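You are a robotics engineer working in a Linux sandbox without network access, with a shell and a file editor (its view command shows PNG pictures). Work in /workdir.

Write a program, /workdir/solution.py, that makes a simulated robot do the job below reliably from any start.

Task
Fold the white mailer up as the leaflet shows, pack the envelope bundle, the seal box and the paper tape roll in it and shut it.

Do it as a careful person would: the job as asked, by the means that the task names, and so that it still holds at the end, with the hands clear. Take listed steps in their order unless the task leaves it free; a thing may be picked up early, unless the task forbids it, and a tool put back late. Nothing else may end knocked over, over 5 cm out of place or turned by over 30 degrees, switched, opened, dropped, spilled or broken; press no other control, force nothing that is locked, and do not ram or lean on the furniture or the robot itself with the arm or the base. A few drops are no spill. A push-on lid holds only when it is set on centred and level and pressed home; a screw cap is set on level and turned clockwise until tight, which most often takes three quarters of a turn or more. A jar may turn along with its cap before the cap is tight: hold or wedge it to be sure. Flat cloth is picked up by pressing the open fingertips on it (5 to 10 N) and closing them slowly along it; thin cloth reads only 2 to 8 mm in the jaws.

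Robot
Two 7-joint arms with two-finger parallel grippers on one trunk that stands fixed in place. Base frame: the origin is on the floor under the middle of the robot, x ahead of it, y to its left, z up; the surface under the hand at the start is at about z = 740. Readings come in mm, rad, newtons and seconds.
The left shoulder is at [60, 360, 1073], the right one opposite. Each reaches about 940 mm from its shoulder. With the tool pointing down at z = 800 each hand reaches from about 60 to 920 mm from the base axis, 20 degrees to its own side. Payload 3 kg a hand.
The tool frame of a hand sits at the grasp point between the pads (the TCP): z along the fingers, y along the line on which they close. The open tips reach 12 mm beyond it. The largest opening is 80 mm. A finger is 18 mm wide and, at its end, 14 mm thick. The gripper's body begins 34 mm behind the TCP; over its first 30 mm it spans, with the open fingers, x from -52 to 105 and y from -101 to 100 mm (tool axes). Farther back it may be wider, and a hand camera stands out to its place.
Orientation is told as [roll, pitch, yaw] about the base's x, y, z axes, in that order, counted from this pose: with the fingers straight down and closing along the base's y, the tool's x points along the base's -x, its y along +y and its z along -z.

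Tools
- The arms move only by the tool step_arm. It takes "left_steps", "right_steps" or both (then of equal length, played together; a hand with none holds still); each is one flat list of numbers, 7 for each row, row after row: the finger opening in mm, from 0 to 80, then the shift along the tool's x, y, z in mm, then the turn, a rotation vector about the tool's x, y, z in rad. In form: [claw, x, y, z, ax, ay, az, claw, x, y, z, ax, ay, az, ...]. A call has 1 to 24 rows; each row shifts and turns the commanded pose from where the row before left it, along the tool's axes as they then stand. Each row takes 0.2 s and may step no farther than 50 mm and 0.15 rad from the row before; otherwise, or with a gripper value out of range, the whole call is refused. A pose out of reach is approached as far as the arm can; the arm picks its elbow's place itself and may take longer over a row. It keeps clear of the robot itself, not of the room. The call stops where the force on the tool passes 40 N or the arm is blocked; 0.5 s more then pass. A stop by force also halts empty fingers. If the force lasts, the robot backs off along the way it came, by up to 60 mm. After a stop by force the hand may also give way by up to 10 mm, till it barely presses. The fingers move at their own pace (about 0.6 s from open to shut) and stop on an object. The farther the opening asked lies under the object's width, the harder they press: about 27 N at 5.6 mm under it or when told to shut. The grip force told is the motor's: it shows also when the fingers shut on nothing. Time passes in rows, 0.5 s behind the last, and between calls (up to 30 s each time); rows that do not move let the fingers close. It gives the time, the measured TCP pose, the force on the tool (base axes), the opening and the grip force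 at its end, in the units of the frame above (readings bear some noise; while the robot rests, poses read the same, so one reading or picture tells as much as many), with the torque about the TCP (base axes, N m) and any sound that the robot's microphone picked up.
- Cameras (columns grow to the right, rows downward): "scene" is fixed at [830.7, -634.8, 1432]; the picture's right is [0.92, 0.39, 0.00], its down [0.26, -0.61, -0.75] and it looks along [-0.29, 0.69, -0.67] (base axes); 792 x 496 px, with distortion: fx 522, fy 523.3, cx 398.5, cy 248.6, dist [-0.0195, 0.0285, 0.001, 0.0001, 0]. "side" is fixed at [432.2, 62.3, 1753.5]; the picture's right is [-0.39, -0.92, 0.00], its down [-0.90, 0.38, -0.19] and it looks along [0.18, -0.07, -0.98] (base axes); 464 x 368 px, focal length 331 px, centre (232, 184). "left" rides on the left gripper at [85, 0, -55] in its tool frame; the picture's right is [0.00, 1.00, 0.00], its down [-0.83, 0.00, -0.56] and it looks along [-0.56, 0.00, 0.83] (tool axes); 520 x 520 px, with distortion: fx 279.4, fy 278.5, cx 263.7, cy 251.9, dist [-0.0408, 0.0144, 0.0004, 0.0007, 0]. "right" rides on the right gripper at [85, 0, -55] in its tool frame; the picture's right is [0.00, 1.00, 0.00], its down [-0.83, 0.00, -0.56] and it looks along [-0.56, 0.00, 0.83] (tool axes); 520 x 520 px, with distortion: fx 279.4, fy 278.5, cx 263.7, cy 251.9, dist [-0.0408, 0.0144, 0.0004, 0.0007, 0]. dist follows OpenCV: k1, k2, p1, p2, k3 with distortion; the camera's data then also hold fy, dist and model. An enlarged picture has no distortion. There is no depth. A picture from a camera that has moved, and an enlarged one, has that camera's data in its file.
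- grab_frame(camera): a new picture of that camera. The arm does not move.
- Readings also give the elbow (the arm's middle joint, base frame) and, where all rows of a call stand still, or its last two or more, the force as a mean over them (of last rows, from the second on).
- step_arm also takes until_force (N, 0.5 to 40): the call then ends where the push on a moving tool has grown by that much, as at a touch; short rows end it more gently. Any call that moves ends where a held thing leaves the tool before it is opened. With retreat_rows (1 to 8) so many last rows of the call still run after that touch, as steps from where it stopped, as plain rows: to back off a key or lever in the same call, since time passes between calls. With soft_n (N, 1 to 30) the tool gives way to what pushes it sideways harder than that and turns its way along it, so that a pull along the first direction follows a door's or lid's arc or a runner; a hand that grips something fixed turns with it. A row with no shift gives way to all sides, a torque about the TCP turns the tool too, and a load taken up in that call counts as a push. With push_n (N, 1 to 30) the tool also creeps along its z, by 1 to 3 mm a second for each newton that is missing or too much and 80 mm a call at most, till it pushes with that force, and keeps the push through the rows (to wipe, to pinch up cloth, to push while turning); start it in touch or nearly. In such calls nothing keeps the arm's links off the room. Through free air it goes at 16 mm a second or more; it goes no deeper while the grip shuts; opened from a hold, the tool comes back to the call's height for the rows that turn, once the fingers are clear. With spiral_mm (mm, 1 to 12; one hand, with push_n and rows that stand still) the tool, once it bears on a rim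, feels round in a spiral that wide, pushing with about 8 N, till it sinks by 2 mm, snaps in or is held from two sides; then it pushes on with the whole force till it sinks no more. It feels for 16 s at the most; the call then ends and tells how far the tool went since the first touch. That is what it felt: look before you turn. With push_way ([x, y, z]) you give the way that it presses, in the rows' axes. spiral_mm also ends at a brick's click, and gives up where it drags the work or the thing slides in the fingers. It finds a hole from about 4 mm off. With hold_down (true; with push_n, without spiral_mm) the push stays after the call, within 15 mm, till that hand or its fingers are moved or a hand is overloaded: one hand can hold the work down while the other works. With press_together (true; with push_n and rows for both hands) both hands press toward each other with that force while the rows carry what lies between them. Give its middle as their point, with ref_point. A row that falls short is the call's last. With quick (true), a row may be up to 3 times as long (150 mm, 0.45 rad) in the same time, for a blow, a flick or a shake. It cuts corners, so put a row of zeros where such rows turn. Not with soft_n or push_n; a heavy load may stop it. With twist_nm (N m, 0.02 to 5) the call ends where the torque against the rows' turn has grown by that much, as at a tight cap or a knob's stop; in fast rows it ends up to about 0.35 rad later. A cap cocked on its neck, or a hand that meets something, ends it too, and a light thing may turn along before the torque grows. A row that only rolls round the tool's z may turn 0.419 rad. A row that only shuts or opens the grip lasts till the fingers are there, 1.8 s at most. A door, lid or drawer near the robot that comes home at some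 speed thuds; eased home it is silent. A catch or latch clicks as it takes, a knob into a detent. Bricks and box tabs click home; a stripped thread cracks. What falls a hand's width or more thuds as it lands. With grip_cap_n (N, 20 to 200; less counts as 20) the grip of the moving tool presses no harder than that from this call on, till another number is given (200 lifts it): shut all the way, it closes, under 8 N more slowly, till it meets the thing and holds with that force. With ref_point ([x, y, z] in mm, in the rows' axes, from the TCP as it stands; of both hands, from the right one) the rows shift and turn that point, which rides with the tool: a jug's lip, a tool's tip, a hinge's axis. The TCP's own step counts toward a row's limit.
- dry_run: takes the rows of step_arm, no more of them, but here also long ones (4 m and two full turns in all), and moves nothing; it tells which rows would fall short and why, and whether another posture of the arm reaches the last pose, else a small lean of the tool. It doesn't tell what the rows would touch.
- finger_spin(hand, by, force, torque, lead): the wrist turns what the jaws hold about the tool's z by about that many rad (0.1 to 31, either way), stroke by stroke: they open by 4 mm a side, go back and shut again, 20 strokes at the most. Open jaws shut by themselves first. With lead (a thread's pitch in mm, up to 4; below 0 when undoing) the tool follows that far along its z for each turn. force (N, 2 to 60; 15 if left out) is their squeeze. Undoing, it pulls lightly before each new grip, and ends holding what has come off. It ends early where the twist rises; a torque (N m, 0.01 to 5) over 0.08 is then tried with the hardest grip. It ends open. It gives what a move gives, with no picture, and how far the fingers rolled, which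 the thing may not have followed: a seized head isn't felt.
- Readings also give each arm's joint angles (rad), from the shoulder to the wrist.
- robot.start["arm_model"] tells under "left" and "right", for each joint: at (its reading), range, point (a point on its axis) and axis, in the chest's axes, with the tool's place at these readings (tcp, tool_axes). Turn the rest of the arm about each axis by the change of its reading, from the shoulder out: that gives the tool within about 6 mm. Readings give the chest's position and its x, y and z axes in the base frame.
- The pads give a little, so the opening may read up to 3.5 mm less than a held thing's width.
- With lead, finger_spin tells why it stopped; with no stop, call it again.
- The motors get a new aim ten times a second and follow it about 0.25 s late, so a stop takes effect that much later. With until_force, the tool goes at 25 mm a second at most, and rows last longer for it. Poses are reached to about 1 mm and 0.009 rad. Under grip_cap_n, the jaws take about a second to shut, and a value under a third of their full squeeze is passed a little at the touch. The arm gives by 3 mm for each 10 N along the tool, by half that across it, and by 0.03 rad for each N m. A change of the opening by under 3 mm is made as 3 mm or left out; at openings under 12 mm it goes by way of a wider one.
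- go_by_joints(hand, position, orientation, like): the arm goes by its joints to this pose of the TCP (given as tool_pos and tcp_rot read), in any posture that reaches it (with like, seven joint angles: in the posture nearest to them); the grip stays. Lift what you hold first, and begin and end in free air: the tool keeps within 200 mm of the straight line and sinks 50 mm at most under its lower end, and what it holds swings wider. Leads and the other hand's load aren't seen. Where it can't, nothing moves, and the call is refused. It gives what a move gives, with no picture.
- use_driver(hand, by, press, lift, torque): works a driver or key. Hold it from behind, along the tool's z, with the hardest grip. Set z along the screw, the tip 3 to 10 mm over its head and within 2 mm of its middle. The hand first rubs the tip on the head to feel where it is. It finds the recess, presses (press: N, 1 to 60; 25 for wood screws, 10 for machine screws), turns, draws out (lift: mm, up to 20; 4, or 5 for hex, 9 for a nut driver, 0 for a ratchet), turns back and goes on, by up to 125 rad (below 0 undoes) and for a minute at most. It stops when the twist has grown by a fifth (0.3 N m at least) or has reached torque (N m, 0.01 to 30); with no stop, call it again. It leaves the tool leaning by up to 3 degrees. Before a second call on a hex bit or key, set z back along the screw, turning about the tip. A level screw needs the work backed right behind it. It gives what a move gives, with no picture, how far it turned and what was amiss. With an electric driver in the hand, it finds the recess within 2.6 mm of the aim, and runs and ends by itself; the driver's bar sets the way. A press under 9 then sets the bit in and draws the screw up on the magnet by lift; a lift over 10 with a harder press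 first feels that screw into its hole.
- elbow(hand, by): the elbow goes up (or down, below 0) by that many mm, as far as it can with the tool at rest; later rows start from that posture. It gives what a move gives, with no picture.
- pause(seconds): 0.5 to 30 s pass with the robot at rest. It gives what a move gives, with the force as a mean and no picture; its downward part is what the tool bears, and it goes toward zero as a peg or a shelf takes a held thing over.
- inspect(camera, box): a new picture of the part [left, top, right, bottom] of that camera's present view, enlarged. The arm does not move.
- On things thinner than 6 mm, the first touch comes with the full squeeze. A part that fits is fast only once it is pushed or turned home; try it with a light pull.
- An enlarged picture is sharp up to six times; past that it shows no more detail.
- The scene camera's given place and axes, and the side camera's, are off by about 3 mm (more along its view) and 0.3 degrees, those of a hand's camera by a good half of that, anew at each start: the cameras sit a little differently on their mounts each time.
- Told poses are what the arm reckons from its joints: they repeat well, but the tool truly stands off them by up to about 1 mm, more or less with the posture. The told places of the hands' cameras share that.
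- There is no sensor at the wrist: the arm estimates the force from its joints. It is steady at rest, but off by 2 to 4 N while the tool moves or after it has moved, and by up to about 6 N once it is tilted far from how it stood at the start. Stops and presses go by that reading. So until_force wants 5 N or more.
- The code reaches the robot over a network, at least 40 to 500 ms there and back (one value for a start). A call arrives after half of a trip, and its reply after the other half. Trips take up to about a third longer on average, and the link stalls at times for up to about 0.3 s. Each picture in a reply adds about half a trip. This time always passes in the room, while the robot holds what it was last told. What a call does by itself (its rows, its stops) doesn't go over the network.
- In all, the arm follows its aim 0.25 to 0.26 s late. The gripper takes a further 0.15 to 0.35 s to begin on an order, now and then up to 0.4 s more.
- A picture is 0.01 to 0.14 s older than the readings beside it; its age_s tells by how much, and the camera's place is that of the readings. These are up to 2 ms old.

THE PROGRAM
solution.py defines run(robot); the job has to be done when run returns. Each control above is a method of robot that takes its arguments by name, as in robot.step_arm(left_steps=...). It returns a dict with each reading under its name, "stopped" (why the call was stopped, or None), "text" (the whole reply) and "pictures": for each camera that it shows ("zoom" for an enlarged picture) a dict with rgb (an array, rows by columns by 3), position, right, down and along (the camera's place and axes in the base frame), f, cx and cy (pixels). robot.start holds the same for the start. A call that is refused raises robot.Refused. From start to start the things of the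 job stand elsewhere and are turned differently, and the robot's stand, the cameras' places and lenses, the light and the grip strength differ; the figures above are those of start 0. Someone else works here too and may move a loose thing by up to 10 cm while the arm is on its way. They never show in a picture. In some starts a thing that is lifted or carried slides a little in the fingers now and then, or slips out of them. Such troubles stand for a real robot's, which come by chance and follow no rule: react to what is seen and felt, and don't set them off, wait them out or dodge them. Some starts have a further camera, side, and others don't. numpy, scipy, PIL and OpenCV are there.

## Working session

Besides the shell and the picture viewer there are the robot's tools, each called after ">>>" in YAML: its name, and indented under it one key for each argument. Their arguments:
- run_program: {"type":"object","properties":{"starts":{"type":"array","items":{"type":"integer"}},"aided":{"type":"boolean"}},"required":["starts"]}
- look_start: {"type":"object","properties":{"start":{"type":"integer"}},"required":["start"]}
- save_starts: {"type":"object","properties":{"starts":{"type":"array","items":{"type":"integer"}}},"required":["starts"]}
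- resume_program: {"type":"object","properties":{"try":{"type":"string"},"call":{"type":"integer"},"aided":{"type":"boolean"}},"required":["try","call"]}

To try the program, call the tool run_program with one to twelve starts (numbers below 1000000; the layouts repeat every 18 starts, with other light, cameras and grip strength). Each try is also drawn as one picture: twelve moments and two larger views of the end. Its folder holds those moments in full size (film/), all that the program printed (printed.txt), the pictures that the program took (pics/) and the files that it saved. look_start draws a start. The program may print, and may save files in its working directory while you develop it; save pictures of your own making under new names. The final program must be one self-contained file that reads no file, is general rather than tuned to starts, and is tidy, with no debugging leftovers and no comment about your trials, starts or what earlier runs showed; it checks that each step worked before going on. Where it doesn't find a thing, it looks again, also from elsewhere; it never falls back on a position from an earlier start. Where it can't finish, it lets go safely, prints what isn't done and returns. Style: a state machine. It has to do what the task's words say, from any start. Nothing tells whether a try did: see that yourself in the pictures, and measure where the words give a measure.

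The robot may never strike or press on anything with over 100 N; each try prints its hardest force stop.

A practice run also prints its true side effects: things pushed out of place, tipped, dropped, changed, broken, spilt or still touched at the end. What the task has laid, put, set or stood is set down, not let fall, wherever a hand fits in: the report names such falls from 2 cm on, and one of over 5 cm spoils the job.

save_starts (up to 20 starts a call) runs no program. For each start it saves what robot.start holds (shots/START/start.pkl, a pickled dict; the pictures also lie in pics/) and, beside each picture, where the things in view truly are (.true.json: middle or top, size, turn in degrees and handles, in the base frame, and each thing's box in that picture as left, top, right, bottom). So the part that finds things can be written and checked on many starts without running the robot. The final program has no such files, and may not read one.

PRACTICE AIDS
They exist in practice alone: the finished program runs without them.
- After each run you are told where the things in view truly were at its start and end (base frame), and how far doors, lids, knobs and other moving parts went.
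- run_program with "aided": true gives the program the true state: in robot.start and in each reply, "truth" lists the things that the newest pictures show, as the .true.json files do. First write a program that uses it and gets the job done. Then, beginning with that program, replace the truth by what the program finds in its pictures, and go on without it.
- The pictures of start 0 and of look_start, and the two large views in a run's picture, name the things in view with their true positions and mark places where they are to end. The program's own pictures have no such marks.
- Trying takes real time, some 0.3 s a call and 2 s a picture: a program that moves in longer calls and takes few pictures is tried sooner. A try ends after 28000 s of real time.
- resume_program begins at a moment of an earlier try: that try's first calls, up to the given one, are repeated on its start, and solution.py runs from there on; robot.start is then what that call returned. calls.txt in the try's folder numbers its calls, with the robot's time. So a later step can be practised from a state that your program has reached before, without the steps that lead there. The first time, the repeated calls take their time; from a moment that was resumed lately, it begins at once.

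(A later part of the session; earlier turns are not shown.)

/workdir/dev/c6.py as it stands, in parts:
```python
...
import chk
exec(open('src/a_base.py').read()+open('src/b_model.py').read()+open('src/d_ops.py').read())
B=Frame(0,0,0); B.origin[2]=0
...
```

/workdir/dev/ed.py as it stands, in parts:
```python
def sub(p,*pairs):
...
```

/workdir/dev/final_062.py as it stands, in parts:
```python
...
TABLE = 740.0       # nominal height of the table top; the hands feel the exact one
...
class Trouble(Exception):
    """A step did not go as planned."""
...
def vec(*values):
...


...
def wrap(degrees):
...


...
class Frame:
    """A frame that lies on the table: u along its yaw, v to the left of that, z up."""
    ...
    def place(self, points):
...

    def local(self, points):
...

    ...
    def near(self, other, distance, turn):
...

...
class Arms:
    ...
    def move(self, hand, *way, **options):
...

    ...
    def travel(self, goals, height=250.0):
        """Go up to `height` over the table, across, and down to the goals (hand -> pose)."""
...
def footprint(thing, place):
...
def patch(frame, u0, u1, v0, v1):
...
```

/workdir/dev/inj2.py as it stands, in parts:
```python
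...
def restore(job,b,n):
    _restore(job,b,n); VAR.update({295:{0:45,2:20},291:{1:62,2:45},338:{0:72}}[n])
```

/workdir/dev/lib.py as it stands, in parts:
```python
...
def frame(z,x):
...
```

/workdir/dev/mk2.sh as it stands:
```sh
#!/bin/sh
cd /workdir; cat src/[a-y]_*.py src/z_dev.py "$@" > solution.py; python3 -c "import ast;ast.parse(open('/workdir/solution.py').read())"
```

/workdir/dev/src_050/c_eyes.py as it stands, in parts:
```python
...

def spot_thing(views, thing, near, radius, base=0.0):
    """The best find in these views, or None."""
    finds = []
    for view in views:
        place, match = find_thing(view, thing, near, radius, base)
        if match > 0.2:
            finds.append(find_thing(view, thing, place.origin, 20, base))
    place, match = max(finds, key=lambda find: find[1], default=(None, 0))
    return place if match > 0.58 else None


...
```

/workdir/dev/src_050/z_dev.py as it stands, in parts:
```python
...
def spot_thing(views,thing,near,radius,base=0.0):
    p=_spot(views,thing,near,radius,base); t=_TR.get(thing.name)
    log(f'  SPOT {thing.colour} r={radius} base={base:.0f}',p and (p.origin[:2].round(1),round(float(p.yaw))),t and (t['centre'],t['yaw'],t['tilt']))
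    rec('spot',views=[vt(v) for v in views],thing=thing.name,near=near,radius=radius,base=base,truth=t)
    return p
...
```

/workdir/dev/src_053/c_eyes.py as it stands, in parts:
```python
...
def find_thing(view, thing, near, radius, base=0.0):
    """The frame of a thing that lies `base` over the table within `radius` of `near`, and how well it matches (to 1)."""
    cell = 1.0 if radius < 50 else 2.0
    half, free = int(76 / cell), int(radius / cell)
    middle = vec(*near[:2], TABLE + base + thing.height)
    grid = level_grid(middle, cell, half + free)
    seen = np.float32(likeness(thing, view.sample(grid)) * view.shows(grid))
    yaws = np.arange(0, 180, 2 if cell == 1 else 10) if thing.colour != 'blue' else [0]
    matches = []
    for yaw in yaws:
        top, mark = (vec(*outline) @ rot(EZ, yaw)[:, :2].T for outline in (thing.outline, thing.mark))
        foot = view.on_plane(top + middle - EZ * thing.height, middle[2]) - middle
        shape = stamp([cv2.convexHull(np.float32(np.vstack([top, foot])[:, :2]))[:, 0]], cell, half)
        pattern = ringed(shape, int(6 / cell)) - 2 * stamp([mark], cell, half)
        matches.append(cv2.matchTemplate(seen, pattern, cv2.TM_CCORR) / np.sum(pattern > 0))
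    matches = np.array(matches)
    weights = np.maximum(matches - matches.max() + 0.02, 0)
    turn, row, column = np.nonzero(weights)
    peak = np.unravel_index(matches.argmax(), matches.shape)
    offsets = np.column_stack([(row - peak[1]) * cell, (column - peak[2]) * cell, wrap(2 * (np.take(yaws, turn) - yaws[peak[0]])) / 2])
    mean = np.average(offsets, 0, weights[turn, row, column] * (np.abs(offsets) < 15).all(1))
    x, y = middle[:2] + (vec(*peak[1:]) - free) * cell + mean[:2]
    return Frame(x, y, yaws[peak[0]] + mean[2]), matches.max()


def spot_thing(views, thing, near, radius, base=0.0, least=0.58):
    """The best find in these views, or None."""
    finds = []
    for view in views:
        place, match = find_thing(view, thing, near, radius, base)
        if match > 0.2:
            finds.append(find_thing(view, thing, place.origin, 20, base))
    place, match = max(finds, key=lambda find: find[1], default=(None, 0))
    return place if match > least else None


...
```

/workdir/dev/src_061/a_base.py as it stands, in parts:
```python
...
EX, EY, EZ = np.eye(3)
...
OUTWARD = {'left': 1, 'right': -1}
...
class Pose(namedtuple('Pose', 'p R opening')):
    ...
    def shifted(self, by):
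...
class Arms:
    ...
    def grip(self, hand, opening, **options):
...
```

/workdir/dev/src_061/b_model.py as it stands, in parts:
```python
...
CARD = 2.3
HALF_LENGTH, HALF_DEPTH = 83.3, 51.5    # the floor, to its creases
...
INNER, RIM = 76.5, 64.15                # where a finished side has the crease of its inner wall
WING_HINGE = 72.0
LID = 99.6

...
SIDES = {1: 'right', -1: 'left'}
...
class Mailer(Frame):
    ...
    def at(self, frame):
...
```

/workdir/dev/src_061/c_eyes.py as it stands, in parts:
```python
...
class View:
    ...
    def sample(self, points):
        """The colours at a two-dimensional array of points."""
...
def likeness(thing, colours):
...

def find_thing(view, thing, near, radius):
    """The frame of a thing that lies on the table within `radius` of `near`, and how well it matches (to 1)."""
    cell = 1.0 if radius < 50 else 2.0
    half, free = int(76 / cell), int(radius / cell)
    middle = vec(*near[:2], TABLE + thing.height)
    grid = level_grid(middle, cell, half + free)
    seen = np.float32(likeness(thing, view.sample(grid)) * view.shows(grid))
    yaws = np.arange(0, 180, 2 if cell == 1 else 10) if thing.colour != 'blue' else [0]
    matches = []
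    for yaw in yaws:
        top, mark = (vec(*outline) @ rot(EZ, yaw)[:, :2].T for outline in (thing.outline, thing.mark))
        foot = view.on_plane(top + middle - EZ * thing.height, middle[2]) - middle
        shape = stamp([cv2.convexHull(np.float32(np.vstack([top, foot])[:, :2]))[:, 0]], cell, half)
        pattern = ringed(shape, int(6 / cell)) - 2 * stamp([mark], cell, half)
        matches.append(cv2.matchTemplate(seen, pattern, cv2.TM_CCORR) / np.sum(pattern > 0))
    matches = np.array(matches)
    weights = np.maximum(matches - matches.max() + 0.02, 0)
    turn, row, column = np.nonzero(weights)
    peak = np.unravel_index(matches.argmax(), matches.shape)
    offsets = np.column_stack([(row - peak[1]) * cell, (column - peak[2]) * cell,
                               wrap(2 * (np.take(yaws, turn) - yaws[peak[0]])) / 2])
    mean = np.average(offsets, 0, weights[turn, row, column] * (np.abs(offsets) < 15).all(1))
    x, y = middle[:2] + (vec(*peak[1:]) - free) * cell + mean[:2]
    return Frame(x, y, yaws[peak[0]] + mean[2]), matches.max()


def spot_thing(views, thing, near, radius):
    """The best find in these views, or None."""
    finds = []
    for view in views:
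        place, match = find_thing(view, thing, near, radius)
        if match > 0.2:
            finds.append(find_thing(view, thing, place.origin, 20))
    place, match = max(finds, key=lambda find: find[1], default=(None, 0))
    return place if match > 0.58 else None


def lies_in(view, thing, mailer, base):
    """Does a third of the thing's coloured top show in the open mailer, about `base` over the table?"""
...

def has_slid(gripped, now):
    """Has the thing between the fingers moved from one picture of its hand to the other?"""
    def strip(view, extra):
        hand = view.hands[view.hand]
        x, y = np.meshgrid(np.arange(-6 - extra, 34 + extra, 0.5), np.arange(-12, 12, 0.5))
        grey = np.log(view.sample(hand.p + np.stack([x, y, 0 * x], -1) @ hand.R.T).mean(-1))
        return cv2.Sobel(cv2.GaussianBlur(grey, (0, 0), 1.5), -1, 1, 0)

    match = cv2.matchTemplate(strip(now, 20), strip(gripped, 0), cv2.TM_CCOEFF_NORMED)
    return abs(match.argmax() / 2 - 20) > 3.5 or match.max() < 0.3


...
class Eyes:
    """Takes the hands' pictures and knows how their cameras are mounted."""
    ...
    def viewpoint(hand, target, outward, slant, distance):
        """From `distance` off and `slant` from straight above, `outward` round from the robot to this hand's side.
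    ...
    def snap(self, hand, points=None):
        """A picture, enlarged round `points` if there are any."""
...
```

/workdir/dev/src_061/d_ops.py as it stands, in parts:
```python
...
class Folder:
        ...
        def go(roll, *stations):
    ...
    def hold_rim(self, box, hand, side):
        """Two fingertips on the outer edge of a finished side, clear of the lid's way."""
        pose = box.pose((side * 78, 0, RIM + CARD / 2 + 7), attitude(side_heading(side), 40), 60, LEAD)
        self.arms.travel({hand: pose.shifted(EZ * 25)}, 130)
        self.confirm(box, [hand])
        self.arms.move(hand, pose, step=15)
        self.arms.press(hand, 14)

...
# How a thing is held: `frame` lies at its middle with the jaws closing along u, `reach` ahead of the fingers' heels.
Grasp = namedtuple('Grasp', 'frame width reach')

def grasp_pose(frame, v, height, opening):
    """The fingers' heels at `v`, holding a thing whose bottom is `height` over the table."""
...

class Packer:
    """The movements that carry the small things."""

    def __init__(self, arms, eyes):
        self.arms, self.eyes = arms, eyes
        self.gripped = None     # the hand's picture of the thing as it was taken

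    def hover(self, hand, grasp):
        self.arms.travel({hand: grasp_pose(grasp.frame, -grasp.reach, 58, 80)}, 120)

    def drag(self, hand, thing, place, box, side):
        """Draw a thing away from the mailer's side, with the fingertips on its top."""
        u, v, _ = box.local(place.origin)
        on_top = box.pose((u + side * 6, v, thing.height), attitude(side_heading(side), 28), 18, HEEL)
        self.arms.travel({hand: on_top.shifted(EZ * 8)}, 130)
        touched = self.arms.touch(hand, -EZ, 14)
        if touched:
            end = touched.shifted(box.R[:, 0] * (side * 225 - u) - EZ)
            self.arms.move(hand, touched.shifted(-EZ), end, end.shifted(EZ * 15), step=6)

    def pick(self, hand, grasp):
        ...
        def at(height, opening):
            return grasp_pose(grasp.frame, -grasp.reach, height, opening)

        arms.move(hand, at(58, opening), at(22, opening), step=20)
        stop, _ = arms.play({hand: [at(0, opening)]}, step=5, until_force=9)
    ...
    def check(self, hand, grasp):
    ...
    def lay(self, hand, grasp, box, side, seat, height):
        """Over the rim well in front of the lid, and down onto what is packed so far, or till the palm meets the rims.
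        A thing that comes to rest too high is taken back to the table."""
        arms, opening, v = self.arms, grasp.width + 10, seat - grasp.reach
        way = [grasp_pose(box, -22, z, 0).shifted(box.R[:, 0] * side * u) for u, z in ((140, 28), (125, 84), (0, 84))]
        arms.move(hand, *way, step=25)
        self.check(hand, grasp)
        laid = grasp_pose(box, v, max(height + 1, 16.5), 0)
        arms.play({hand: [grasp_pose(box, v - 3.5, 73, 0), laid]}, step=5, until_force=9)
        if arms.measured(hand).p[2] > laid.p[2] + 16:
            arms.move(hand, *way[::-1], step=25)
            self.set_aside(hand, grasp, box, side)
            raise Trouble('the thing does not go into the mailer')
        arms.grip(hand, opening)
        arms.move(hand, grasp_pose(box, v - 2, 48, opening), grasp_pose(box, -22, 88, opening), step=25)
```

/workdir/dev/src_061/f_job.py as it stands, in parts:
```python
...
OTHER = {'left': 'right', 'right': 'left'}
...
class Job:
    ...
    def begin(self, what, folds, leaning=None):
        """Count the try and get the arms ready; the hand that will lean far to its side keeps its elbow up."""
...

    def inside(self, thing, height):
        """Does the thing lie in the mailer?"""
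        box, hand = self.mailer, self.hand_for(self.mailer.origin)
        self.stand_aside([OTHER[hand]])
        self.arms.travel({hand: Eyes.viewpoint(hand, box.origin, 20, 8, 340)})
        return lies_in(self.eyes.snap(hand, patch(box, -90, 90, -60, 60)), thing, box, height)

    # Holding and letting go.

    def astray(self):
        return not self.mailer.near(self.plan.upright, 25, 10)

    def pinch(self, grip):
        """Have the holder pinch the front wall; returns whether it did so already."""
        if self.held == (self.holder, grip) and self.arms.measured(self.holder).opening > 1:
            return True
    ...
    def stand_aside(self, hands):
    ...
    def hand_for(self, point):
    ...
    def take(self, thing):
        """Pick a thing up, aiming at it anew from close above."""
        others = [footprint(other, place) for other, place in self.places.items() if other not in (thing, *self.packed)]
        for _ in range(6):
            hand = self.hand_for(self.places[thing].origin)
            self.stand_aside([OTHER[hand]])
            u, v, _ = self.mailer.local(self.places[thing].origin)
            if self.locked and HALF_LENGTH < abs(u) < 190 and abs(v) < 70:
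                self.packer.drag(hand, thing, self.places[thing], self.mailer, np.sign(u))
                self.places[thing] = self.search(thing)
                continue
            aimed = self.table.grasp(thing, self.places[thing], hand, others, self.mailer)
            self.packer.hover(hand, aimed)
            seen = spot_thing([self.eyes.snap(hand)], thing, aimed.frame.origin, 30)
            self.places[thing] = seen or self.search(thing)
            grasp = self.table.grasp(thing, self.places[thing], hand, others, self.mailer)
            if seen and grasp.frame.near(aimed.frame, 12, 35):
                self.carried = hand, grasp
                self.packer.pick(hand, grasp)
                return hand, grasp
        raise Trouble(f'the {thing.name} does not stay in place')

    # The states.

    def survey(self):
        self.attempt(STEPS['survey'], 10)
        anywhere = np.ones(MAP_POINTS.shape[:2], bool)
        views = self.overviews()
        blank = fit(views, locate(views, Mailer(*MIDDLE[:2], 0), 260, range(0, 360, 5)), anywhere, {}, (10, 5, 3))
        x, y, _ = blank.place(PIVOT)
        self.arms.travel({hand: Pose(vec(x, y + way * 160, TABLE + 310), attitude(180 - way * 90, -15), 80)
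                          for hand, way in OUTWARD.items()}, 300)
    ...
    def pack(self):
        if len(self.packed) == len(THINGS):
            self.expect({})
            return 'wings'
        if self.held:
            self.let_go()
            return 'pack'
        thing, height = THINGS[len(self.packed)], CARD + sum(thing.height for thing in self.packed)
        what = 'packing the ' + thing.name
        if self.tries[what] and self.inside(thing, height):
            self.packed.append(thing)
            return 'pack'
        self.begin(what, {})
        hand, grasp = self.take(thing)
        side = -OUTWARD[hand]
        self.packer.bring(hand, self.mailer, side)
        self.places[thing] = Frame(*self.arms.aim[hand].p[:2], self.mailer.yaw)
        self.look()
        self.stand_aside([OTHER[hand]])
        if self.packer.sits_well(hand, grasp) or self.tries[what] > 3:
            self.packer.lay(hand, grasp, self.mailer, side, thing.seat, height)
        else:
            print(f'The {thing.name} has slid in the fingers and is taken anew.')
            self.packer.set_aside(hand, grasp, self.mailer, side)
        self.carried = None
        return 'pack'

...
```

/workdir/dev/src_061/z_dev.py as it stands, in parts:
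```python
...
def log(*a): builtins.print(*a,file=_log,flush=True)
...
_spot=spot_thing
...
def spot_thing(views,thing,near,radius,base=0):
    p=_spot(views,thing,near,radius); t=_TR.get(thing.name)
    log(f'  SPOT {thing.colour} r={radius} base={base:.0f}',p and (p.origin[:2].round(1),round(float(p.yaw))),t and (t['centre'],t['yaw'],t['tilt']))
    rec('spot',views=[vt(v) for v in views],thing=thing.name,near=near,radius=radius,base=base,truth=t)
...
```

```bash
cd /workdir; cat dev/ed.py
python3 - <<'E'
exec(open('/workdir/dev/ed.py').read())
sub('c_eyes.py',
('''def find_thing(view, thing, near, radius):
    """The frame of a thing that lies on the table within `radius` of `near`, and how well it matches (to 1)."""''',
'''def find_thing(view, thing, near, radius, base):
    """The frame of a thing that lies `base` over the table within `radius` of `near`, and its match (up to 1)."""'''),
("middle = vec(*near[:2], TABLE + thing.height)","middle = vec(*near[:2], TABLE + base + thing.height)"),
("def spot_thing(views, thing, near, radius):","def spot_thing(views, thing, near, radius, base=0.0):"),
("find_thing(view, thing, near, radius)\n","find_thing(view, thing, near, radius, base)\n"),
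("find_thing(view, thing, place.origin, 20)","find_thing(view, thing, place.origin, 20, base)"),
('''def has_slid(''','''def spot_on_rim(view, thing, mailer):
    """The frame of a thing whose colour hides part of a rim, or None."""
    for side in SIDES:
        rim = mailer.place([[(side * 80, v, RIM_TOP) for v in range(-45, 46)]])
        if likeness(thing, view.sample(rim)).sum() > 12:
            return spot_thing([view], thing, rim[0, 45], 45, RIM_TOP)
    return None


def has_slid('''))
sub('b_model.py',("WING_HINGE = 72.0\n","RIM_TOP = RIM + CARD / 2\nWING_HINGE = 72.0\n"))
sub('d_ops.py',
("RIM + CARD / 2 + 7","RIM_TOP + 7"),
('''Grasp = namedtuple('Grasp', 'frame width reach')''','''# It is taken from `base` over the table.
Grasp = namedtuple('Grasp', 'frame width reach base', defaults=[0.0])'''),
('''class Packer:''','''def rim_grasp(thing, place, box):
    """A thing on a rim is taken square to the mailer, where the hand clears the lid."""
    square = Frame(*place.origin[:2], place.yaw - wrap(4 * (place.yaw - box.yaw)) / 4)
    width = np.ptp(box.local(footprint(thing, square))[:, 0])
    return Grasp(Frame(*place.origin[:2], box.yaw), width, thing.reach, RIM_TOP)


class Packer:'''),
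("self.arms.travel({hand: grasp_pose(grasp.frame, -grasp.reach, 58, 80)}, 120)",
 "self.arms.travel({hand: grasp_pose(grasp.frame, -grasp.reach, max(58, grasp.base + 22), 80)}, 120)"),
("return grasp_pose(grasp.frame, -grasp.reach, height, opening)\n\n        arms.move(hand, at(58, opening), at(22, opening), step=20)",
 "return grasp_pose(grasp.frame, -grasp.reach, grasp.base + height, opening)\n\n        arms.move(hand, at(max(22, 58 - grasp.base), opening), at(22, opening), step=20)"),
)
sub('f_job.py',
(('    def inside(self, thing, height):','    # Holding and letting go.'),'''    def look_in(self):
        """A picture of the open mailer from above."""
        box, hand = self.mailer, self.hand_for(self.mailer.origin)
        self.stand_aside([OTHER[hand]])
        self.arms.travel({hand: Eyes.viewpoint(hand, box.origin, 20, 8, 340)})
        return self.eyes.snap(hand, patch(box, -135, 135, -65, 65))

'''),
('''            if self.locked and HALF_LENGTH < abs(u) < 190 and abs(v) < 70:
''','''            if self.locked and abs(u) < 190 and abs(v) < 70:
                if abs(u) < HALF_LENGTH:
                    raise Trouble(f'the {thing.name} lies between the walls')
'''),
('''    # The states.
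''','''    def take_off_rim(self, thing, place):
        hand, grasp = self.hand_for(place.origin), rim_grasp(thing, place, self.mailer)
        self.stand_aside([OTHER[hand]])
        self.packer.hover(hand, grasp)
        self.carried = hand, grasp
        self.packer.pick(hand, grasp)
        return hand, grasp

    # The states.
'''),
('''        if self.tries[what] and self.inside(thing, height):
            self.packed.append(thing)
            return 'pack'
        self.begin(what, {})
        hand, grasp = self.take(thing)
''','''        if self.tries[what]:
            view = self.look_in()
            on_rim = spot_on_rim(view, thing, self.mailer)
            if not on_rim and lies_in(view, thing, self.mailer, height):
                self.packed.append(thing)
                return 'pack'
        self.begin(what, {})
        hand, grasp = self.take_off_rim(thing, on_rim) if on_rim else self.take(thing)
'''),
("        what = 'packing the ' + thing.name\n","        what, on_rim = 'packing the ' + thing.name, None\n"))
sub('z_dev.py',("p=_spot(views,thing,near,radius);","p=_spot(views,thing,near,radius,base);"))
E
diff -r dev/src_061 src | grep -c '^[<>]'; grep -n "Holding and letting go" -B4 -A3 src/f_job.py
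```

```text
def sub(p,*pairs):
    p='/workdir/src/'+p; s=open(p).read()
    for a,b in pairs:
        if isinstance(a,tuple): a=s[s.index(a[0]):s.index(a[1],s.index(a[0]))]
        assert s.count(a)==1,(a,s.count(a))
        s=s.replace(a,b)
    open(p,'w').write(s)
73
168-        self.stand_aside([OTHER[hand]])
169-        self.arms.travel({hand: Eyes.viewpoint(hand, box.origin, 20, 8, 340)})
170-        return self.eyes.snap(hand, patch(box, -135, 135, -65, 65))
171-
172:    # Holding and letting go.
173-
174-    def astray(self):
175-        return not self.mailer.near(self.plan.upright, 25, 10)
```

```bash
cd /workdir; python3 - <<'E'
exec(open('/workdir/dev/ed.py').read())
sub('d_ops.py',
("max(58, grasp.base + 22), 80)}, 120)\n",'''58, 80)}, 120)

    def hover_at_rim(self, hand, grasp, side):
        """From the side, which keeps the hand in front of the lid."""
        over = grasp_pose(grasp.frame, -grasp.reach, grasp.base + 22, 80)
        self.arms.travel({hand: over.shifted(grasp.frame.R[:, 0] * side * 170)}, 120)
        self.arms.move(hand, over, step=25)
'''),
("arms.move(hand, at(max(22, 58 - grasp.base), opening), at(22, opening), step=20)","arms.move(hand, at(22, opening), step=12)"))
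sub('f_job.py',("        self.packer.hover(hand, grasp)\n","        self.packer.hover_at_rim(hand, grasp, -OUTWARD[hand])\n"))
E
sed -i 's/{295:{0:45,2:20},291:{1:62,2:45},338:{0:72}}/{295:{0:82,1:80,2:80},291:{0:92,1:88,2:95},338:{0:72,1:100,2:86}}/' dev/inj2.py
python3 dev/res2.py dev/inj2.py 057_start203:295 057_start207:291 057_start140:338
```

```text
057_start203:295 pack
057_start207:291 pack
057_start140:338 pack
```

>>> resume_program:
  try: "057_start140"
  call: 338
  aided: true

```text
start 140: the program ran to its end; ended at 1863 s after 478 calls; force stops 1, the hardest at 40 N; side effects: coin bundle was dropped, not set down; envelope bundle was let fall 8 cm into its place; picture: runs/067_start140/film.png
truly, at the start (base frame, mm): white mailer middle [619.0, -156.0, 741.0], turned -110.0 degrees; envelope bundle middle [560.0, 47.0, 748.0], turned 102.0 degrees; white mailer inside top [623.0, -157.0, 743.0], turned -110.0 degrees; seal box middle [794.0, 44.0, 748.0], turned -154.0 degrees; paper tape roll middle [671.0, -363.0, 748.0], turned 177.0 degrees; white mailer right inner wall middle [557.0, -329.0, 741.0], turned to -0.0 degrees (shut 90.0, open 0.0); white mailer right wall top middle [568.0, -297.0, 741.0], turned to -0.0 degrees (shut 90.0, open 0.0); white mailer right outer wall middle [580.0, -264.0, 741.0], turned to -0.0 degrees (shut 90.0, open 0.0); white mailer right front ear middle [508.0, -225.0, 741.0], turned to -0.0 degrees (shut 90.0, open 0.0); white mailer right back ear middle [661.0, -280.0, 741.0], turned to 0.0 degrees (shut 90.0, open 0.0); white mailer left front ear middle [577.0, -32.0, 741.0], turned to -0.0 degrees (shut 90.0, open 0.0); white mailer front wall middle [542.0, -128.0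, 741.0], turned to 0.0 degrees (shut 90.0, open 0.0); white mailer back wall middle [698.0, -184.0, 741.0], turned to -0.0 degrees (shut 90.0, open 0.0); white mailer right lid wing middle [742.0, -301.0, 741.0], turned to 0.0 degrees (shut 90.0, open 0.0); gusset envelope left flap middle [650.0, -530.0, 741.0], turned to -0.0 degrees (shut 90.0, open 0.0); white mailer left wall top middle [670.0, -15.0, 741.0], turned to -0.0 degrees (shut 90.0, open 0.0)
truly, at the end (base frame, mm): white mailer middle [552.0, -168.0, 741.0], turned -86.0 degrees; envelope bundle middle [545.0, -134.0, 751.0], turned -84.0 degrees; white mailer inside top [556.0, -168.0, 743.0], turned -86.0 degrees; seal box middle [559.0, -165.0, 768.0], turned -174.0 degrees; paper tape roll middle [543.0, -211.0, 751.0], turned -164.0 degrees; gusset envelope bottom flap middle [533.0, -650.0, 741.0], turned to 0.0 degrees (shut 90.0, open 0.0); white mailer left wall top middle [546.0, -88.0, 805.0], turned to 85.4 degrees (shut 90.0, open 0.0); gusset envelope bottom gusset middle [581.0, -650.0, 741.0], turned to 0.0 degrees (shut 90.0, open 0.0); gusset envelope left flap middle [650.0, -530.0, 741.0], turned to -0.0 degrees (shut 90.0, open 0.0); white mailer right wall top middle [558.0, -248.0, 805.0], turned to 89.1 degrees (shut 90.0, open 0.0); gusset envelope left gusset middle [650.0, -560.0, 741.0], turned to -0.0 degrees (shut 90.0, open 0.0); white mailer left front ear middle [517.0, -90.0, 772.0], turned to 89.4 degrees (shut 90.0, open 0.0); white mailer left outer wall middle [545.0, -85.0, 773.0], turned to 89.6 degrees (shut 90.0, open 0.0); white mailer left lid wing middle [546.0, -100.0, 788.0], turned to 98.6 degrees (shut 90.0, open 0.0); white mailer right outer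 wall middle [558.0, -251.0, 773.0], turned to 89.6 degrees (shut 90.0, open 0.0); white mailer left inner wall middle [546.0, -92.0, 774.0], turned to 93.9 degrees (shut 90.0, open 0.0)
truly, parts that move: white mailer right inner wall turns from 90 (shut) to 0 (open) degrees: -0 at the start, -0 to 90.3 on the way, 90.3 at the end; white mailer right wall top turns from 90 (shut) to 0 (open) degrees: -0 at the start, -0 to 91.8 on the way, 89.1 at the end; white mailer right outer wall turns from 90 (shut) to 0 (open) degrees: -0 at the start, -0 to 89.6 on the way, 89.6 at the end; white mailer right front ear turns from 90 (shut) to 0 (open) degrees: -0 at the start, -0 to 89.4 on the way, 89.4 at the end; white mailer right back ear turns from 90 (shut) to 0 (open) degrees: 0 at the start, 0 to 89.5 on the way, 89.5 at the end; white mailer left front ear turns from 90 (shut) to 0 (open) degrees: -0 at the start, -0 to 90 on the way, 89.4 at the end; white mailer front wall turns from 90 (shut) to 0 (open) degrees: 0 at the start, 0 to 89.5 on the way, 89.5 at the end; white mailer back wall turns from 90 (shut) to 0 (open) degrees: -0 at the start, -0 to 91.2 on the way, 89.8 at the end
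While packing the three things: the jaws do not hold the thing.
While packing the three things: the jaws do not hold the thing.
While packing the three things: the jaws do not hold the thing.
Given up on holding the rim. Not done: shutting the lid.
```

>>> resume_program:
  try: "057_start203"
  call: 295
  aided: true

```text
start 203: the program ran to its end; ended at 1527 s after 499 calls; force stops 1, the hardest at 40 N; side effects: seal box was dropped, not set down; seal box was let fall 8 cm into its place; picture: runs/068_start203/film.png
truly, at the start (base frame, mm): white mailer middle [645.0, -19.0, 741.0], turned -175.0 degrees; envelope bundle middle [509.0, 253.0, 748.0], turned 90.0 degrees; white mailer inside top [645.0, -23.0, 743.0], turned -175.0 degrees; seal box middle [735.0, 184.0, 748.0], turned -41.0 degrees; paper tape roll middle [490.0, -314.0, 748.0], turned -21.0 degrees; white mailer right lid wing middle [566.0, -192.0, 741.0], turned to 0.0 degrees (shut 90.0, open 0.0); white mailer right back ear middle [551.0, -110.0, 741.0], turned to 0.0 degrees (shut 90.0, open 0.0); white mailer lid middle [661.0, -183.0, 741.0], turned to -0.0 degrees (shut 90.0, open 0.0); white mailer back wall middle [653.0, -102.0, 741.0], turned to -0.0 degrees (shut 90.0, open 0.0); white mailer right outer wall middle [531.0, -30.0, 741.0], turned to -0.0 degrees (shut 90.0, open 0.0); white mailer right wall top middle [496.0, -33.0, 741.0], turned to -0.0 degrees (shut 90.0, open 0.0); white mailer tuck flap middle [668.0, -260.0, 741.0], turned to -0.0 degrees (shut 90.0, open 0.0); white mailer right inner wall middle [462.0, -37.0, 741.0], turned to -0.0 degrees (shut 90.0, open 0.0); white mailer left lid wing middle [755.0, -174.0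, 741.0], turned to 0.0 degrees (shut 90.0, open 0.0); white mailer right front ear middle [535.0, 52.0, 741.0], turned to -0.0 degrees (shut 90.0, open 0.0); gusset envelope left flap middle [600.0, -380.0, 741.0], turned to -0.0 degrees (shut 90.0, open 0.0)
truly, at the end (base frame, mm): white mailer middle [779.0, -239.0, 750.0], turned -49.0 degrees; envelope bundle middle [665.0, -131.0, 748.0], turned -43.0 degrees; white mailer inside top [782.0, -236.0, 752.0], turned -49.0 degrees; seal box middle [693.0, -174.0, 758.0], turned 33.0 degrees; paper tape roll middle [460.0, -311.0, 748.0], turned -21.0 degrees; gusset envelope bottom flap middle [483.0, -500.0, 741.0], turned to 0.0 degrees (shut 90.0, open 0.0); gusset envelope bottom gusset middle [531.0, -500.0, 741.0], turned to 0.0 degrees (shut 90.0, open 0.0); gusset envelope right gusset middle [600.0, -590.0, 741.0], turned to -0.0 degrees (shut 90.0, open 0.0); gusset envelope right flap middle [600.0, -619.0, 741.0], turned to -0.0 degrees (shut 90.0, open 0.0); gusset envelope middle [600.0, -500.0, 741.0], turned -90.0 degrees; gusset envelope left gusset middle [600.0, -410.0, 741.0], turned to -0.0 degrees (shut 90.0, open 0.0); gusset envelope top gusset middle [669.0, -500.0, 741.0], turned to 0.0 degrees (shut 90.0, open 0.0); gusset envelope left flap middle [600.0, -380.0, 741.0], turned to -0.0 degrees (shut 90.0, open 0.0); gusset envelope top flap middle [705.0, -500.0, 741.0], turned to 0.0 degrees (shut 90.0, open 0.0); gusset envelope tab middle [743.0, -500.0, 741.0], turned to 0.0 degrees (shut 90.0, open 0.0); white mailer left lid wing middle [745.0, -158.0, 867.0], turned to 6.6 degrees (shut 90.0, open 0.0)
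truly, parts that move: white mailer right lid wing turns from 90 (shut) to 0 (open) degrees: 0 at the start, -1.2 to 0 on the way, -0.6 at the end; white mailer right back ear turns from 90 (shut) to 0 (open) degrees: 0 at the start, 0 to 0 on the way, 0 at the end; white mailer lid turns from 90 (shut) to 0 (open) degrees: -0 at the start, -0 to 25.3 on the way, 25.3 at the end; white mailer back wall turns from 90 (shut) to 0 (open) degrees: -0 at the start, -0 to 90.5 on the way, 90.4 at the end; white mailer right outer wall turns from 90 (shut) to 0 (open) degrees: -0 at the start, -0 to 89.6 on the way, 89.6 at the end; white mailer right wall top turns from 90 (shut) to 0 (open) degrees: -0 at the start, -0 to 89 on the way, 88.9 at the end; white mailer tuck flap turns from 90 (shut) to 0 (open) degrees: -0 at the start, -0 to 1 on the way, 0.4 at the end; white mailer right inner wall turns from 90 (shut) to 0 (open) degrees: -0 at the start, -0 to 91.1 on the way, 90.4 at the end
While packing the three things: the jaws do not hold the thing.
While packing the three things: the jaws do not hold the thing.
While backing off: a place is out of reach.
While packing the three things: a place is out of reach.
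While backing off: a place is out of reach.
While packing the three things: the mailer is not to be seen.
While packing the three things: the mailer is not to be seen.
While packing the three things: the mailer is not to be seen.
While packing the three things: the mailer is not to be seen.
While packing the three things: the mailer is not to be seen.
While packing the three things: the mailer is not to be seen.
While packing the three things: the mailer is not to be seen.
While packing the three things: the mailer is not to be seen.
While packing the three things: the mailer is not to be seen.
While packing the three things: the mailer is not to be seen.
While packing the three things: the mailer is not to be seen.
While packing the three things: the mailer is not to be seen.
Given up on getting over a trouble. Not done: packing the three things, folding the wings, folding the tuck, shutting the lid.
```

>>> resume_program:
  try: "057_start207"
  call: 291
  aided: true

```text
start 207: the program ran to its end; ended at 1522 s after 476 calls; force stops 0; side effects: none; picture: runs/069_start207/film.png
truly, at the start (base frame, mm): white mailer middle [576.0, 91.0, 741.0], turned -175.0 degrees; envelope bundle middle [497.0, 275.0, 748.0], turned 44.0 degrees; white mailer inside top [576.0, 87.0, 743.0], turned -175.0 degrees; seal box middle [700.0, 276.0, 748.0], turned 158.0 degrees; paper tape roll middle [504.0, -310.0, 748.0], turned 15.0 degrees; white mailer right lid wing middle [494.0, -80.0, 741.0], turned to 0.0 degrees (shut 90.0, open 0.0); white mailer lid middle [589.0, -73.0, 741.0], turned to -0.0 degrees (shut 90.0, open 0.0); white mailer tuck flap middle [595.0, -150.0, 741.0], turned to -0.0 degrees (shut 90.0, open 0.0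); white mailer right back ear middle [480.0, 2.0, 741.0], turned to 0.0 degrees (shut 90.0, open 0.0); white mailer back wall middle [582.0, 8.0, 741.0], turned to -0.0 degrees (shut 90.0, open 0.0); white mailer left lid wing middle [684.0, -65.0, 741.0], turned to 0.0 degrees (shut 90.0, open 0.0); white mailer right outer wall middle [461.0, 82.0, 741.0], turned to -0.0 degrees (shut 90.0, open 0.0); white mailer left back ear middle [685.0, 18.0, 741.0], turned to 0.0 degrees (shut 90.0, open 0.0); white mailer front wall middle [569.0, 174.0, 741.0], turned to 0.0 degrees (shut 90.0, open 0.0); white mailer right wall top middle [426.0, 79.0, 741.0], turned to -0.0 degrees (shut 90.0, open 0.0); white mailer left front ear middle [672.0, 181.0, 741.0], turned to -0.0 degrees (shut 90.0, open 0.0)
truly, at the end (base frame, mm): white mailer middle [542.0, -62.0, 741.0], turned -90.0 degrees; white mailer inside top [546.0, -62.0, 743.0], turned -90.0 degrees; paper tape roll middle [540.0, -63.0, 784.0], turned -16.0 degrees; gusset envelope bottom flap middle [483.0, -500.0, 741.0], turned to 0.0 degrees (shut 90.0, open 0.0); gusset envelope bottom gusset middle [531.0, -500.0, 741.0], turned to 0.0 degrees (shut 90.0, open 0.0); gusset envelope left flap middle [600.0, -380.0, 741.0], turned to -0.0 degrees (shut 90.0, open 0.0); gusset envelope left gusset middle [600.0, -410.0, 741.0], turned to -0.0 degrees (shut 90.0, open 0.0); gusset envelope middle [600.0, -500.0, 741.0], turned -90.0 degrees; white mailer left wall top middle [543.0, 18.0, 805.0], turned to 89.3 degrees (shut 90.0, open 0.0); white mailer right wall top middle [542.0, -143.0, 805.0], turned to 86.9 degrees (shut 90.0, open 0.0); white mailer right front ear middle [513.0, -142.0, 772.0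], turned to 89.4 degrees (shut 90.0, open 0.0); white mailer left outer wall middle [543.0, 21.0, 773.0], turned to 89.6 degrees (shut 90.0, open 0.0); white mailer right outer wall middle [542.0, -146.0, 773.0], turned to 89.6 degrees (shut 90.0, open 0.0); white mailer left inner wall middle [543.0, 14.0, 774.0], turned to 90.0 degrees (shut 90.0, open 0.0); white mailer right inner wall middle [542.0, -139.0, 774.0], turned to 92.4 degrees (shut 90.0, open 0.0); white mailer left lid wing middle [544.0, 7.0, 779.0], turned to 95.5 degrees (shut 90.0, open 0.0)
truly, parts that move: white mailer right lid wing turns from 90 (shut) to 0 (open) degrees: 0 at the start, 0 to 166.9 on the way, 95.3 at the end; white mailer lid turns from 90 (shut) to 0 (open) degrees: -0 at the start, -43.6 to 91.5 on the way, 91.5 at the end; white mailer tuck flap turns from 90 (shut) to 0 (open) degrees: -0 at the start, -0.1 to 118.8 on the way, 88.1 at the end; white mailer right back ear turns from 90 (shut) to 0 (open) degrees: 0 at the start, 0 to 89.5 on the way, 89.5 at the end; white mailer back wall turns from 90 (shut) to 0 (open) degrees: -0 at the start, -0 to 91.2 on the way, 91 at the end; white mailer left lid wing turns from 90 (shut) to 0 (open) degrees: 0 at the start, 0 to 167.2 on the way, 95.5 at the end; white mailer right outer wall turns from 90 (shut) to 0 (open) degrees: -0 at the start, -0 to 89.6 on the way, 89.6 at the end; white mailer left back ear turns from 90 (shut) to 0 (open) degrees: 0 at the start, 0 to 90.2 on the way, 89.5 at the end
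While packing the three things: the jaws do not hold the thing.
While packing the three things: the jaws do not hold the thing.
While packing the three things: the jaws do not hold the thing.
While packing the three things: the jaws do not hold the thing.
While packing the three things: the paper tape roll does not stay in place.
The mailer is folded, packed and shut.
```

```bash
cd /workdir; cat > dev/S2 <<'E'
#!/bin/bash
# S2 RUN NTH_INJECT NLINES
L=runs/$1/log.txt; n=$(grep -n INJECT $L | sed -n "$2p" | cut -d: -f1)
sed -n "$n,\$p" $L | grep -v "stand_aside\|look:\|look_in\|go_by\|STATE\|TRACK\|overviews\|search:" | head -$3 | sed -E 's/ (bw|fw|lfe|rfe|lbe|rbe|low|row|lr|rr|liw|riw)=[0-9]+//g; s/\.0\b//g; s/ +/ /g' | cut -c1-125
E
chmod +x dev/S2; echo 140; dev/S2 067_start140 1 30; echo 203; dev/S2 068_start203 2 26
```

```text
140
INJECT drop 0 72
 ~ envelope bundle [536. -89. 831. 91. 3.]
[359] 845s _ilay:2115 L[528 -89 841]F[ 0 -1 0]o55 | ([543, -160], -89, 0) l=8 
 ~ envelope bundle [ 536. -132. 751. -89. 180.]
[360] 846s _ilay:2116 L[528 -89 841]F[ 0 -1 1]o71 | ([543, -160], -89, 0) l=8 
[361] 848s _ilay:2116 L[ 529 -160 841]F[ 0 -1 2]o0 | ([543, -160], -89, 0) l=8 
PRINT While packing the three things: the jaws do not hold the thing.
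[364] 855s back_off:1731 L[ 522 -161 900]F[ 1 -1 1]o25 | ([543, -160], -89, 0) l=8 
 INSIDE brown True (array([-27.9, -6.6, 11. ]), 180)
[380] 889s hover:1309 L[772 115 816]F[ 0 -1 0]o80 | ([543, -160], -89, 0) l=8 
[381] 890s hover:1309 L[771 113 816]F[ 0 -1 1]o80 | ([543, -160], -89, 0) l=8 
 SPOT red r=30 base=0 (array([770.2, 113.6]), 61) ([771, 113, 748], -120, 0)
[383] 893s pick:1333 L[769 114 780]F[0 0 1]o66 | ([543, -160], -89, 0) l=8 
[384] 895s pick:1334 L[768 114 757]F[-1 -1 2]o66 | ([543, -160], -89, 0) l=8 
[385] 897s pick:1337 L[769 114 757]F[ 0 -1 1]o38 | ([543, -160], -89, 0) l=8 
 ~ seal box [ 770. 112. 776. -120. 0.]
[387] 898s pick:1339 L[768 114 785]F[ 2 -1 0]o38 | ([543, -160], -89, 0) l=8 
 ~ seal box [527. 89. 776. -89. 0.]
[388] 902s bring:1372 L[525 89 785]F[ 0 -2 1]o38 | ([543, -160], -89, 0) l=8 
[389] 903s bring:1372 L[525 90 785]F[0 0 1]o38 | ([543, -160], -89, 0) l=8 
INJECT drop 1 100
 ~ seal box [529. -61. 832. -89. 0.]
[397] 918s _ilay:2115 L[527 -61 841]F[0 0 1]o38 | ([543, -160], -89, 0) l=8 
 ~ seal box [529. -26. 748. 90. 180.]
[398] 920s _ilay:2116 L[527 -61 841]F[ 0 -1 1]o55 | ([543, -160], -89, 0) l=8 
[399] 922s _ilay:2116 L[ 528 -161 840]F[1 0 2]o0 | ([543, -160], -89, 0) l=8 
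PRINT While packing the three things: the jaws do not hold the thing.
[402] 928s back_off:1731 L[ 520 -161 900]F[-1 0 1]o25 | ([543, -160], -89, 0) l=8 
 INSIDE red False (array([-134. , -12.1, 8. ]), 180)
[417] 960s hover:1309 L[523 89 815]F[ 0 -1 1]o80 | ([543, -160], -89, 0) l=8 
203
INJECT drop 1 80
 ~ seal box [ 682. -160. 834. 43. 4.]
[444] 922s _ilay:2115 L[ 680 -162 841]F[1 3 0]o51 | ([775, -237], -52, 9) lw=9 l=25 
 ~ seal box [ 694. -174. 757. 33. 19.]
[445] 923s _ilay:2116 L[ 680 -162 841]F[ 1 0 -1]o67 | ([779, -238], -50, 9) lw=6 l=25 
[446] 925s _ilay:2116 L[ 679 -163 841]F[-1 2 0]o0 | ([780, -238], -50, 7) lw=9 l=25 
PRINT While packing the three things: the jaws do not hold the thing.
[449] 931s back_off:1731 L[ 674 -167 900]F[ 0 1 -1]o25 | ([779, -239], -49, 6) lw=7 l=25 
PRINT While backing off: a place is out of reach.
PRINT While packing the three things: a place is out of reach.
[454] 939s back_off:1731 L[ 665 -165 995]F[ 0 1 -1]o80 | ([779, -239], -49, 6) lw=7 l=25 
PRINT While backing off: a place is out of reach.
PRINT While packing the three things: the mailer is not to be seen.
PRINT While packing the three things: the mailer is not to be seen.
PRINT While packing the three things: the mailer is not to be seen.
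PRINT While packing the three things: the mailer is not to be seen.
PRINT While packing the three things: the mailer is not to be seen.
PRINT While packing the three things: the mailer is not to be seen.
PRINT While packing the three things: the mailer is not to be seen.
PRINT While packing the three things: the mailer is not to be seen.
PRINT While packing the three things: the mailer is not to be seen.
PRINT While packing the three things: the mailer is not to be seen.
PRINT While packing the three things: the mailer is not to be seen.
PRINT While packing the three things: the mailer is not to be seen.
PRINT Given up on getting over a trouble. Not done: packing the three things, folding the wings, folding the tuck, shutting t
```

```bash
cd /workdir; dev/S2 068_start203 1 70 | grep -v "hover\|back_off" | head -42; echo; grep -n "FLUSH\|shut_lid\|press_lid" runs/067_start140/log.txt | sed -E 's/ (bw|fw|lfe|rfe|lbe|rbe|low|row|lr|rr|liw|riw)=[0-9]+//g; s/\.0\b//g; s/ +/ /g' | cut -c1-125 | head -14
```

```text
INJECT drop 0 82
 ~ envelope bundle [541. 9. 832. 89. 0.]
[316] 674s _ilay:2115 L[532 9 840]F[ 0 0 -1]o56 | ([546, -73], -91, 0) lw=4 l=5 
 ~ envelope bundle [540. 87. 748. -91. 180.]
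[317] 675s _ilay:2116 L[531 8 840]F[ 0 1 -1]o72 | ([546, -73], -91, 0) lw=4 l=5 
[318] 676s _ilay:2116 L[529 -73 839]F[0 3 0]o0 | ([546, -73], -91, 0) l=5 
PRINT While packing the three things: the jaws do not hold the thing.
 INSIDE brown False (array([-159.6, -7.4, 8. ]), 180)
 SPOT brown r=30 base=0 None ([540, 87, 748], -91, 180)
 SPOT brown r=200 base=0 (array([538.4, 86.9]), 88) ([540, 87, 748], -91, 180)
 ~ envelope bundle [586. 49. 748. -91. 180.]
[344] 726s drag:1321 L[537 90 779]F[ 1 -1 2]o18 | ([546, -73], -91, 0) lw=4 l=5 
[345] 727s drag:1321 L[539 90 779]F[ 2 0 -1]o18 | ([546, -73], -91, 0) lw=4 l=5 
[346] 730s drag:1322 L[539 90 765]F[ 1 -2 2]o18 | ([546, -73], -91, 0) lw=4 l=5 
 SPOT brown r=200 base=0 (array([585. , 48.9]), 88) ([586, 49, 748], -91, 180)
[352] 745s drag:1321 L[584 52 779]F[ 2 -1 0]o18 | ([663, -135], -43, 0) lw=5 l=25 
[353] 746s drag:1321 L[585 53 780]F[ 1 -2 -2]o18 | ([663, -135], -43, 0) lw=5 l=25 
[354] 748s drag:1322 L[586 53 772]F[1 0 0]o18 | ([663, -135], -43, 0) lw=5 l=25 
[355] 749s drag:1322 L[586 52 777]F[ 3 1 -2]o18 | ([663, -135], -43, 0) lw=5 l=25 
[356] 754s drag:1325 L[588 155 787]F[ 0 0 -4]o18 | None 
 SPOT brown r=200 base=0 (array([585.1, 92.7]), 87) ([587, 49, 748], -91, 180)
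[362] 769s drag:1321 L[585 96 780]F[ 0 -2 0]o18 | None 
[363] 770s drag:1321 L[586 96 779]F[-1 -2 -1]o18 | None 
 ~ envelope bundle [587. 92. 748. -93. 180.]
[364] 772s drag:1322 L[586 96 772]F[1 1 0]o18 | ([663, -135], -43, 0) lw=5 l=25 
[365] 773s drag:1322 L[585 96 776]F[ 1 0 -1]o18 | ([663, -135], -43, 0) lw=5 l=25 
 ~ envelope bundle [588. 151. 748. -93. 180.]
[366] 777s drag:1325 L[587 156 786]F[ 1 0 -2]o18 | ([663, -135], -43, 0) lw=5 l=25 
 SPOT brown r=200 base=0 (array([587.1, 151.5]), 87) ([588, 151, 748], -93, 180)
 SPOT brown r=30 base=0 (array([586.6, 151.5]), 87) ([588, 151, 748], -93, 180)
[375] 793s pick:1333 L[580 152 779]F[ 2 -1 0]o80 | ([663, -135], -43, 0) lw=5 l=25 
[376] 795s pick:1334 L[580 152 757]F[1 0 0]o80 | ([663, -135], -43, 0) lw=5 l=25 
[377] 797s pick:1337 L[580 152 757]F[ 1 -1 0]o56 | ([663, -135], -43, 0) lw=5 l=25 
 ~ envelope bundle [588. 152. 776. -93. 180.]
[379] 798s pick:1339 L[580 152 785]F[ 2 0 -1]o56 | ([663, -135], -43, 0) lw=5 l=25 
 ~ envelope bundle [589. 176. 776. -93. 180.]
[380] 799s bring:1371 L[580 176 784]F[-2 -1 -2]o56 | ([663, -135], -43, 0) lw=5 l=25 
 ~ envelope bundle [542. 177. 777. -91. 180.]
[381] 802s bring:1372 L[534 178 785]F[ 2 2 -2]o56 | ([663, -135], -43, 0) lw=5 l=25 
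[382] 803s bring:1372 L[534 178 785]F[ 1 0 -2]o56 | ([663, -135], -43, 0) lw=5 l=25 
 ~ envelope bundle [ 656. -140. 833. -43. 179.]
[402] 839s lay:1379 L[ 650 -146 842]F[ 1 -1 -1]o56 | ([768, -240], -47, 0) lw=6 l=24 

386:[666] 1511s shut_lid:1265 R[ 648 -152 947]F[ 1 0 -1]o80 | ([548, -161], -85, 0) lw=100 l=-10 rw=98 t=60 
387:[667] 1512s shut_lid:1265 R[ 648 -152 948]F[ 0 0 -1]o80 | ([548, -161], -85, 0) lw=100 l=-10 rw=98 t=60 
388:[668] 1513s shut_lid:1266 R[ 640 -152 925]F[ 0 -2 1]o80 | ([548, -161], -85, 0) lw=100 l=-10 rw=98 t=60 
389:[669] 1516s shut_lid:1268 R[ 622 -154 904]F[ 1 -1 3]o76 | ([548, -161], -85, 0) lw=100 l=-9 rw=98 t=90 
390:[670] 1518s shut_lid:1268 R[ 576 -158 891]F[0 0 3]o48 | ([548, -161], -85, 0) lw=100 l=11 rw=98 t=110 
391:[671] 1521s shut_lid:1268 R[ 555 -160 881]F[-1 -1 6]o37 | ([548, -161], -85, 0) lw=100 l=23 rw=98 t=115 
395:[672] 1524s shut_lid:1268 R[ 526 -162 847]F[ 0 -2 3]o38 | ([551, -162], -85, 0) lw=100 l=55 rw=98 t=115 
396:[673] 1527s shut_lid:1268 R[ 523 -162 832]F[-1 -2 6]o47 | ([551, -162], -85, 0) lw=100 l=66 rw=98 t=106 
397:[674] 1530s shut_lid:1269 R[ 508 -164 841]F[ 0 -2 1]o61 | ([550, -163], -85, 0) lw=100 l=68 rw=98 t=104 
400:[675] 1534s press_lid:1274 R[ 503 -165 825]F[ 0 -3 3]o61 | ([550, -164], -85, 0) lw=100 l=82 rw=108 t=97 STOP stopped in 
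401:[676] 1535s press_lid:1274 R[ 505 -164 825]F[ -3 -10 29]o60 | ([550, -164], -85, 0) lw=100 l=83 rw=110 t=96 
402:[677] 1539s press_lid:1275 | ([550, -164], -85, 0) lw=100 l=83 rw=110 t=96 
404:[678] 1541s press_lid:1276 R[ 504 -165 873]F[ 0 -1 -1]o61 | ([550, -164], -85, 0) lw=100 l=82 rw=109 t=97 
417: FLUSH False d=(0,0.6,-0.1) rw=99/108!!/86/93 81.8
```

```bash
cd /workdir; python3 - <<'E'
exec(open('/workdir/dev/ed.py').read())
sub('d_ops.py',
('''        self.arms.travel({hand: on_top.shifted(EZ * 8)}, 130)
''','''        self.arms.travel({hand: on_top.shifted(EZ * 8 + box.R[:, 0] * side * 70)}, 130)
        self.arms.move(hand, on_top.shifted(EZ * 8), step=10)
'''),
('''        way = [grasp_pose(box, -22, z, 0).shifted(box.R[:, 0] * side * u) for u, z in ((140, 28), (125, 84), (0, 84))]
''','''        way = [grasp_pose(box, -22, z, 0).shifted(box.R[:, 0] * side * u)
               for u, z in ((250, 28), (140, 28), (125, 84), (0, 84))]
'''))
E
cat > dev/inj2.py <<'E'
# practice only: leave things on the rim or close beside the wall
_lay=Packer.lay; _n=Counter()
VAR={}
def _ilay(self,hand,grasp,box,side,seat,height):
    k=int(height//16); _n[k]+=1
    if k in VAR and _n[k]==1:
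        u,z,dv=VAR[k]; log('INJECT drop',k,u,z,dv)
        way=((140,28),(125,84),(u,84),(u,z)) if z>60 else ((140,28),(u,z))
        self.arms.move(hand,*[grasp_pose(box,-22,z,0).shifted(box.R[:,0]*side*a) for a,z in way],step=15)
        self.arms.grip(hand,grasp.width+15); self.arms.move(hand,self.arms.aim[hand].shifted(EZ*25),grasp_pose(box,-22,90,0).shifted(box.R[:,0]*side*200),step=25); self.check(hand,grasp)
    return _lay(self,hand,grasp,box,side,seat,height)
Packer.lay=_ilay
_restore=restore
def restore(job,b,n):
    _restore(job,b,n); VAR.update({295:{0:(79,66,0),1:(80,66,0),2:(80,66,0)},291:{0:(130,17,0),1:(126,17,0),2:(124,17,0)},338:{0:(76,67,0),2:(80,66,0)}}[n])
E
python3 dev/res2.py dev/inj2.py 057_start203:295 057_start207:291 057_start140:338
```

```text
057_start203:295 pack
057_start207:291 pack
057_start140:338 pack
```

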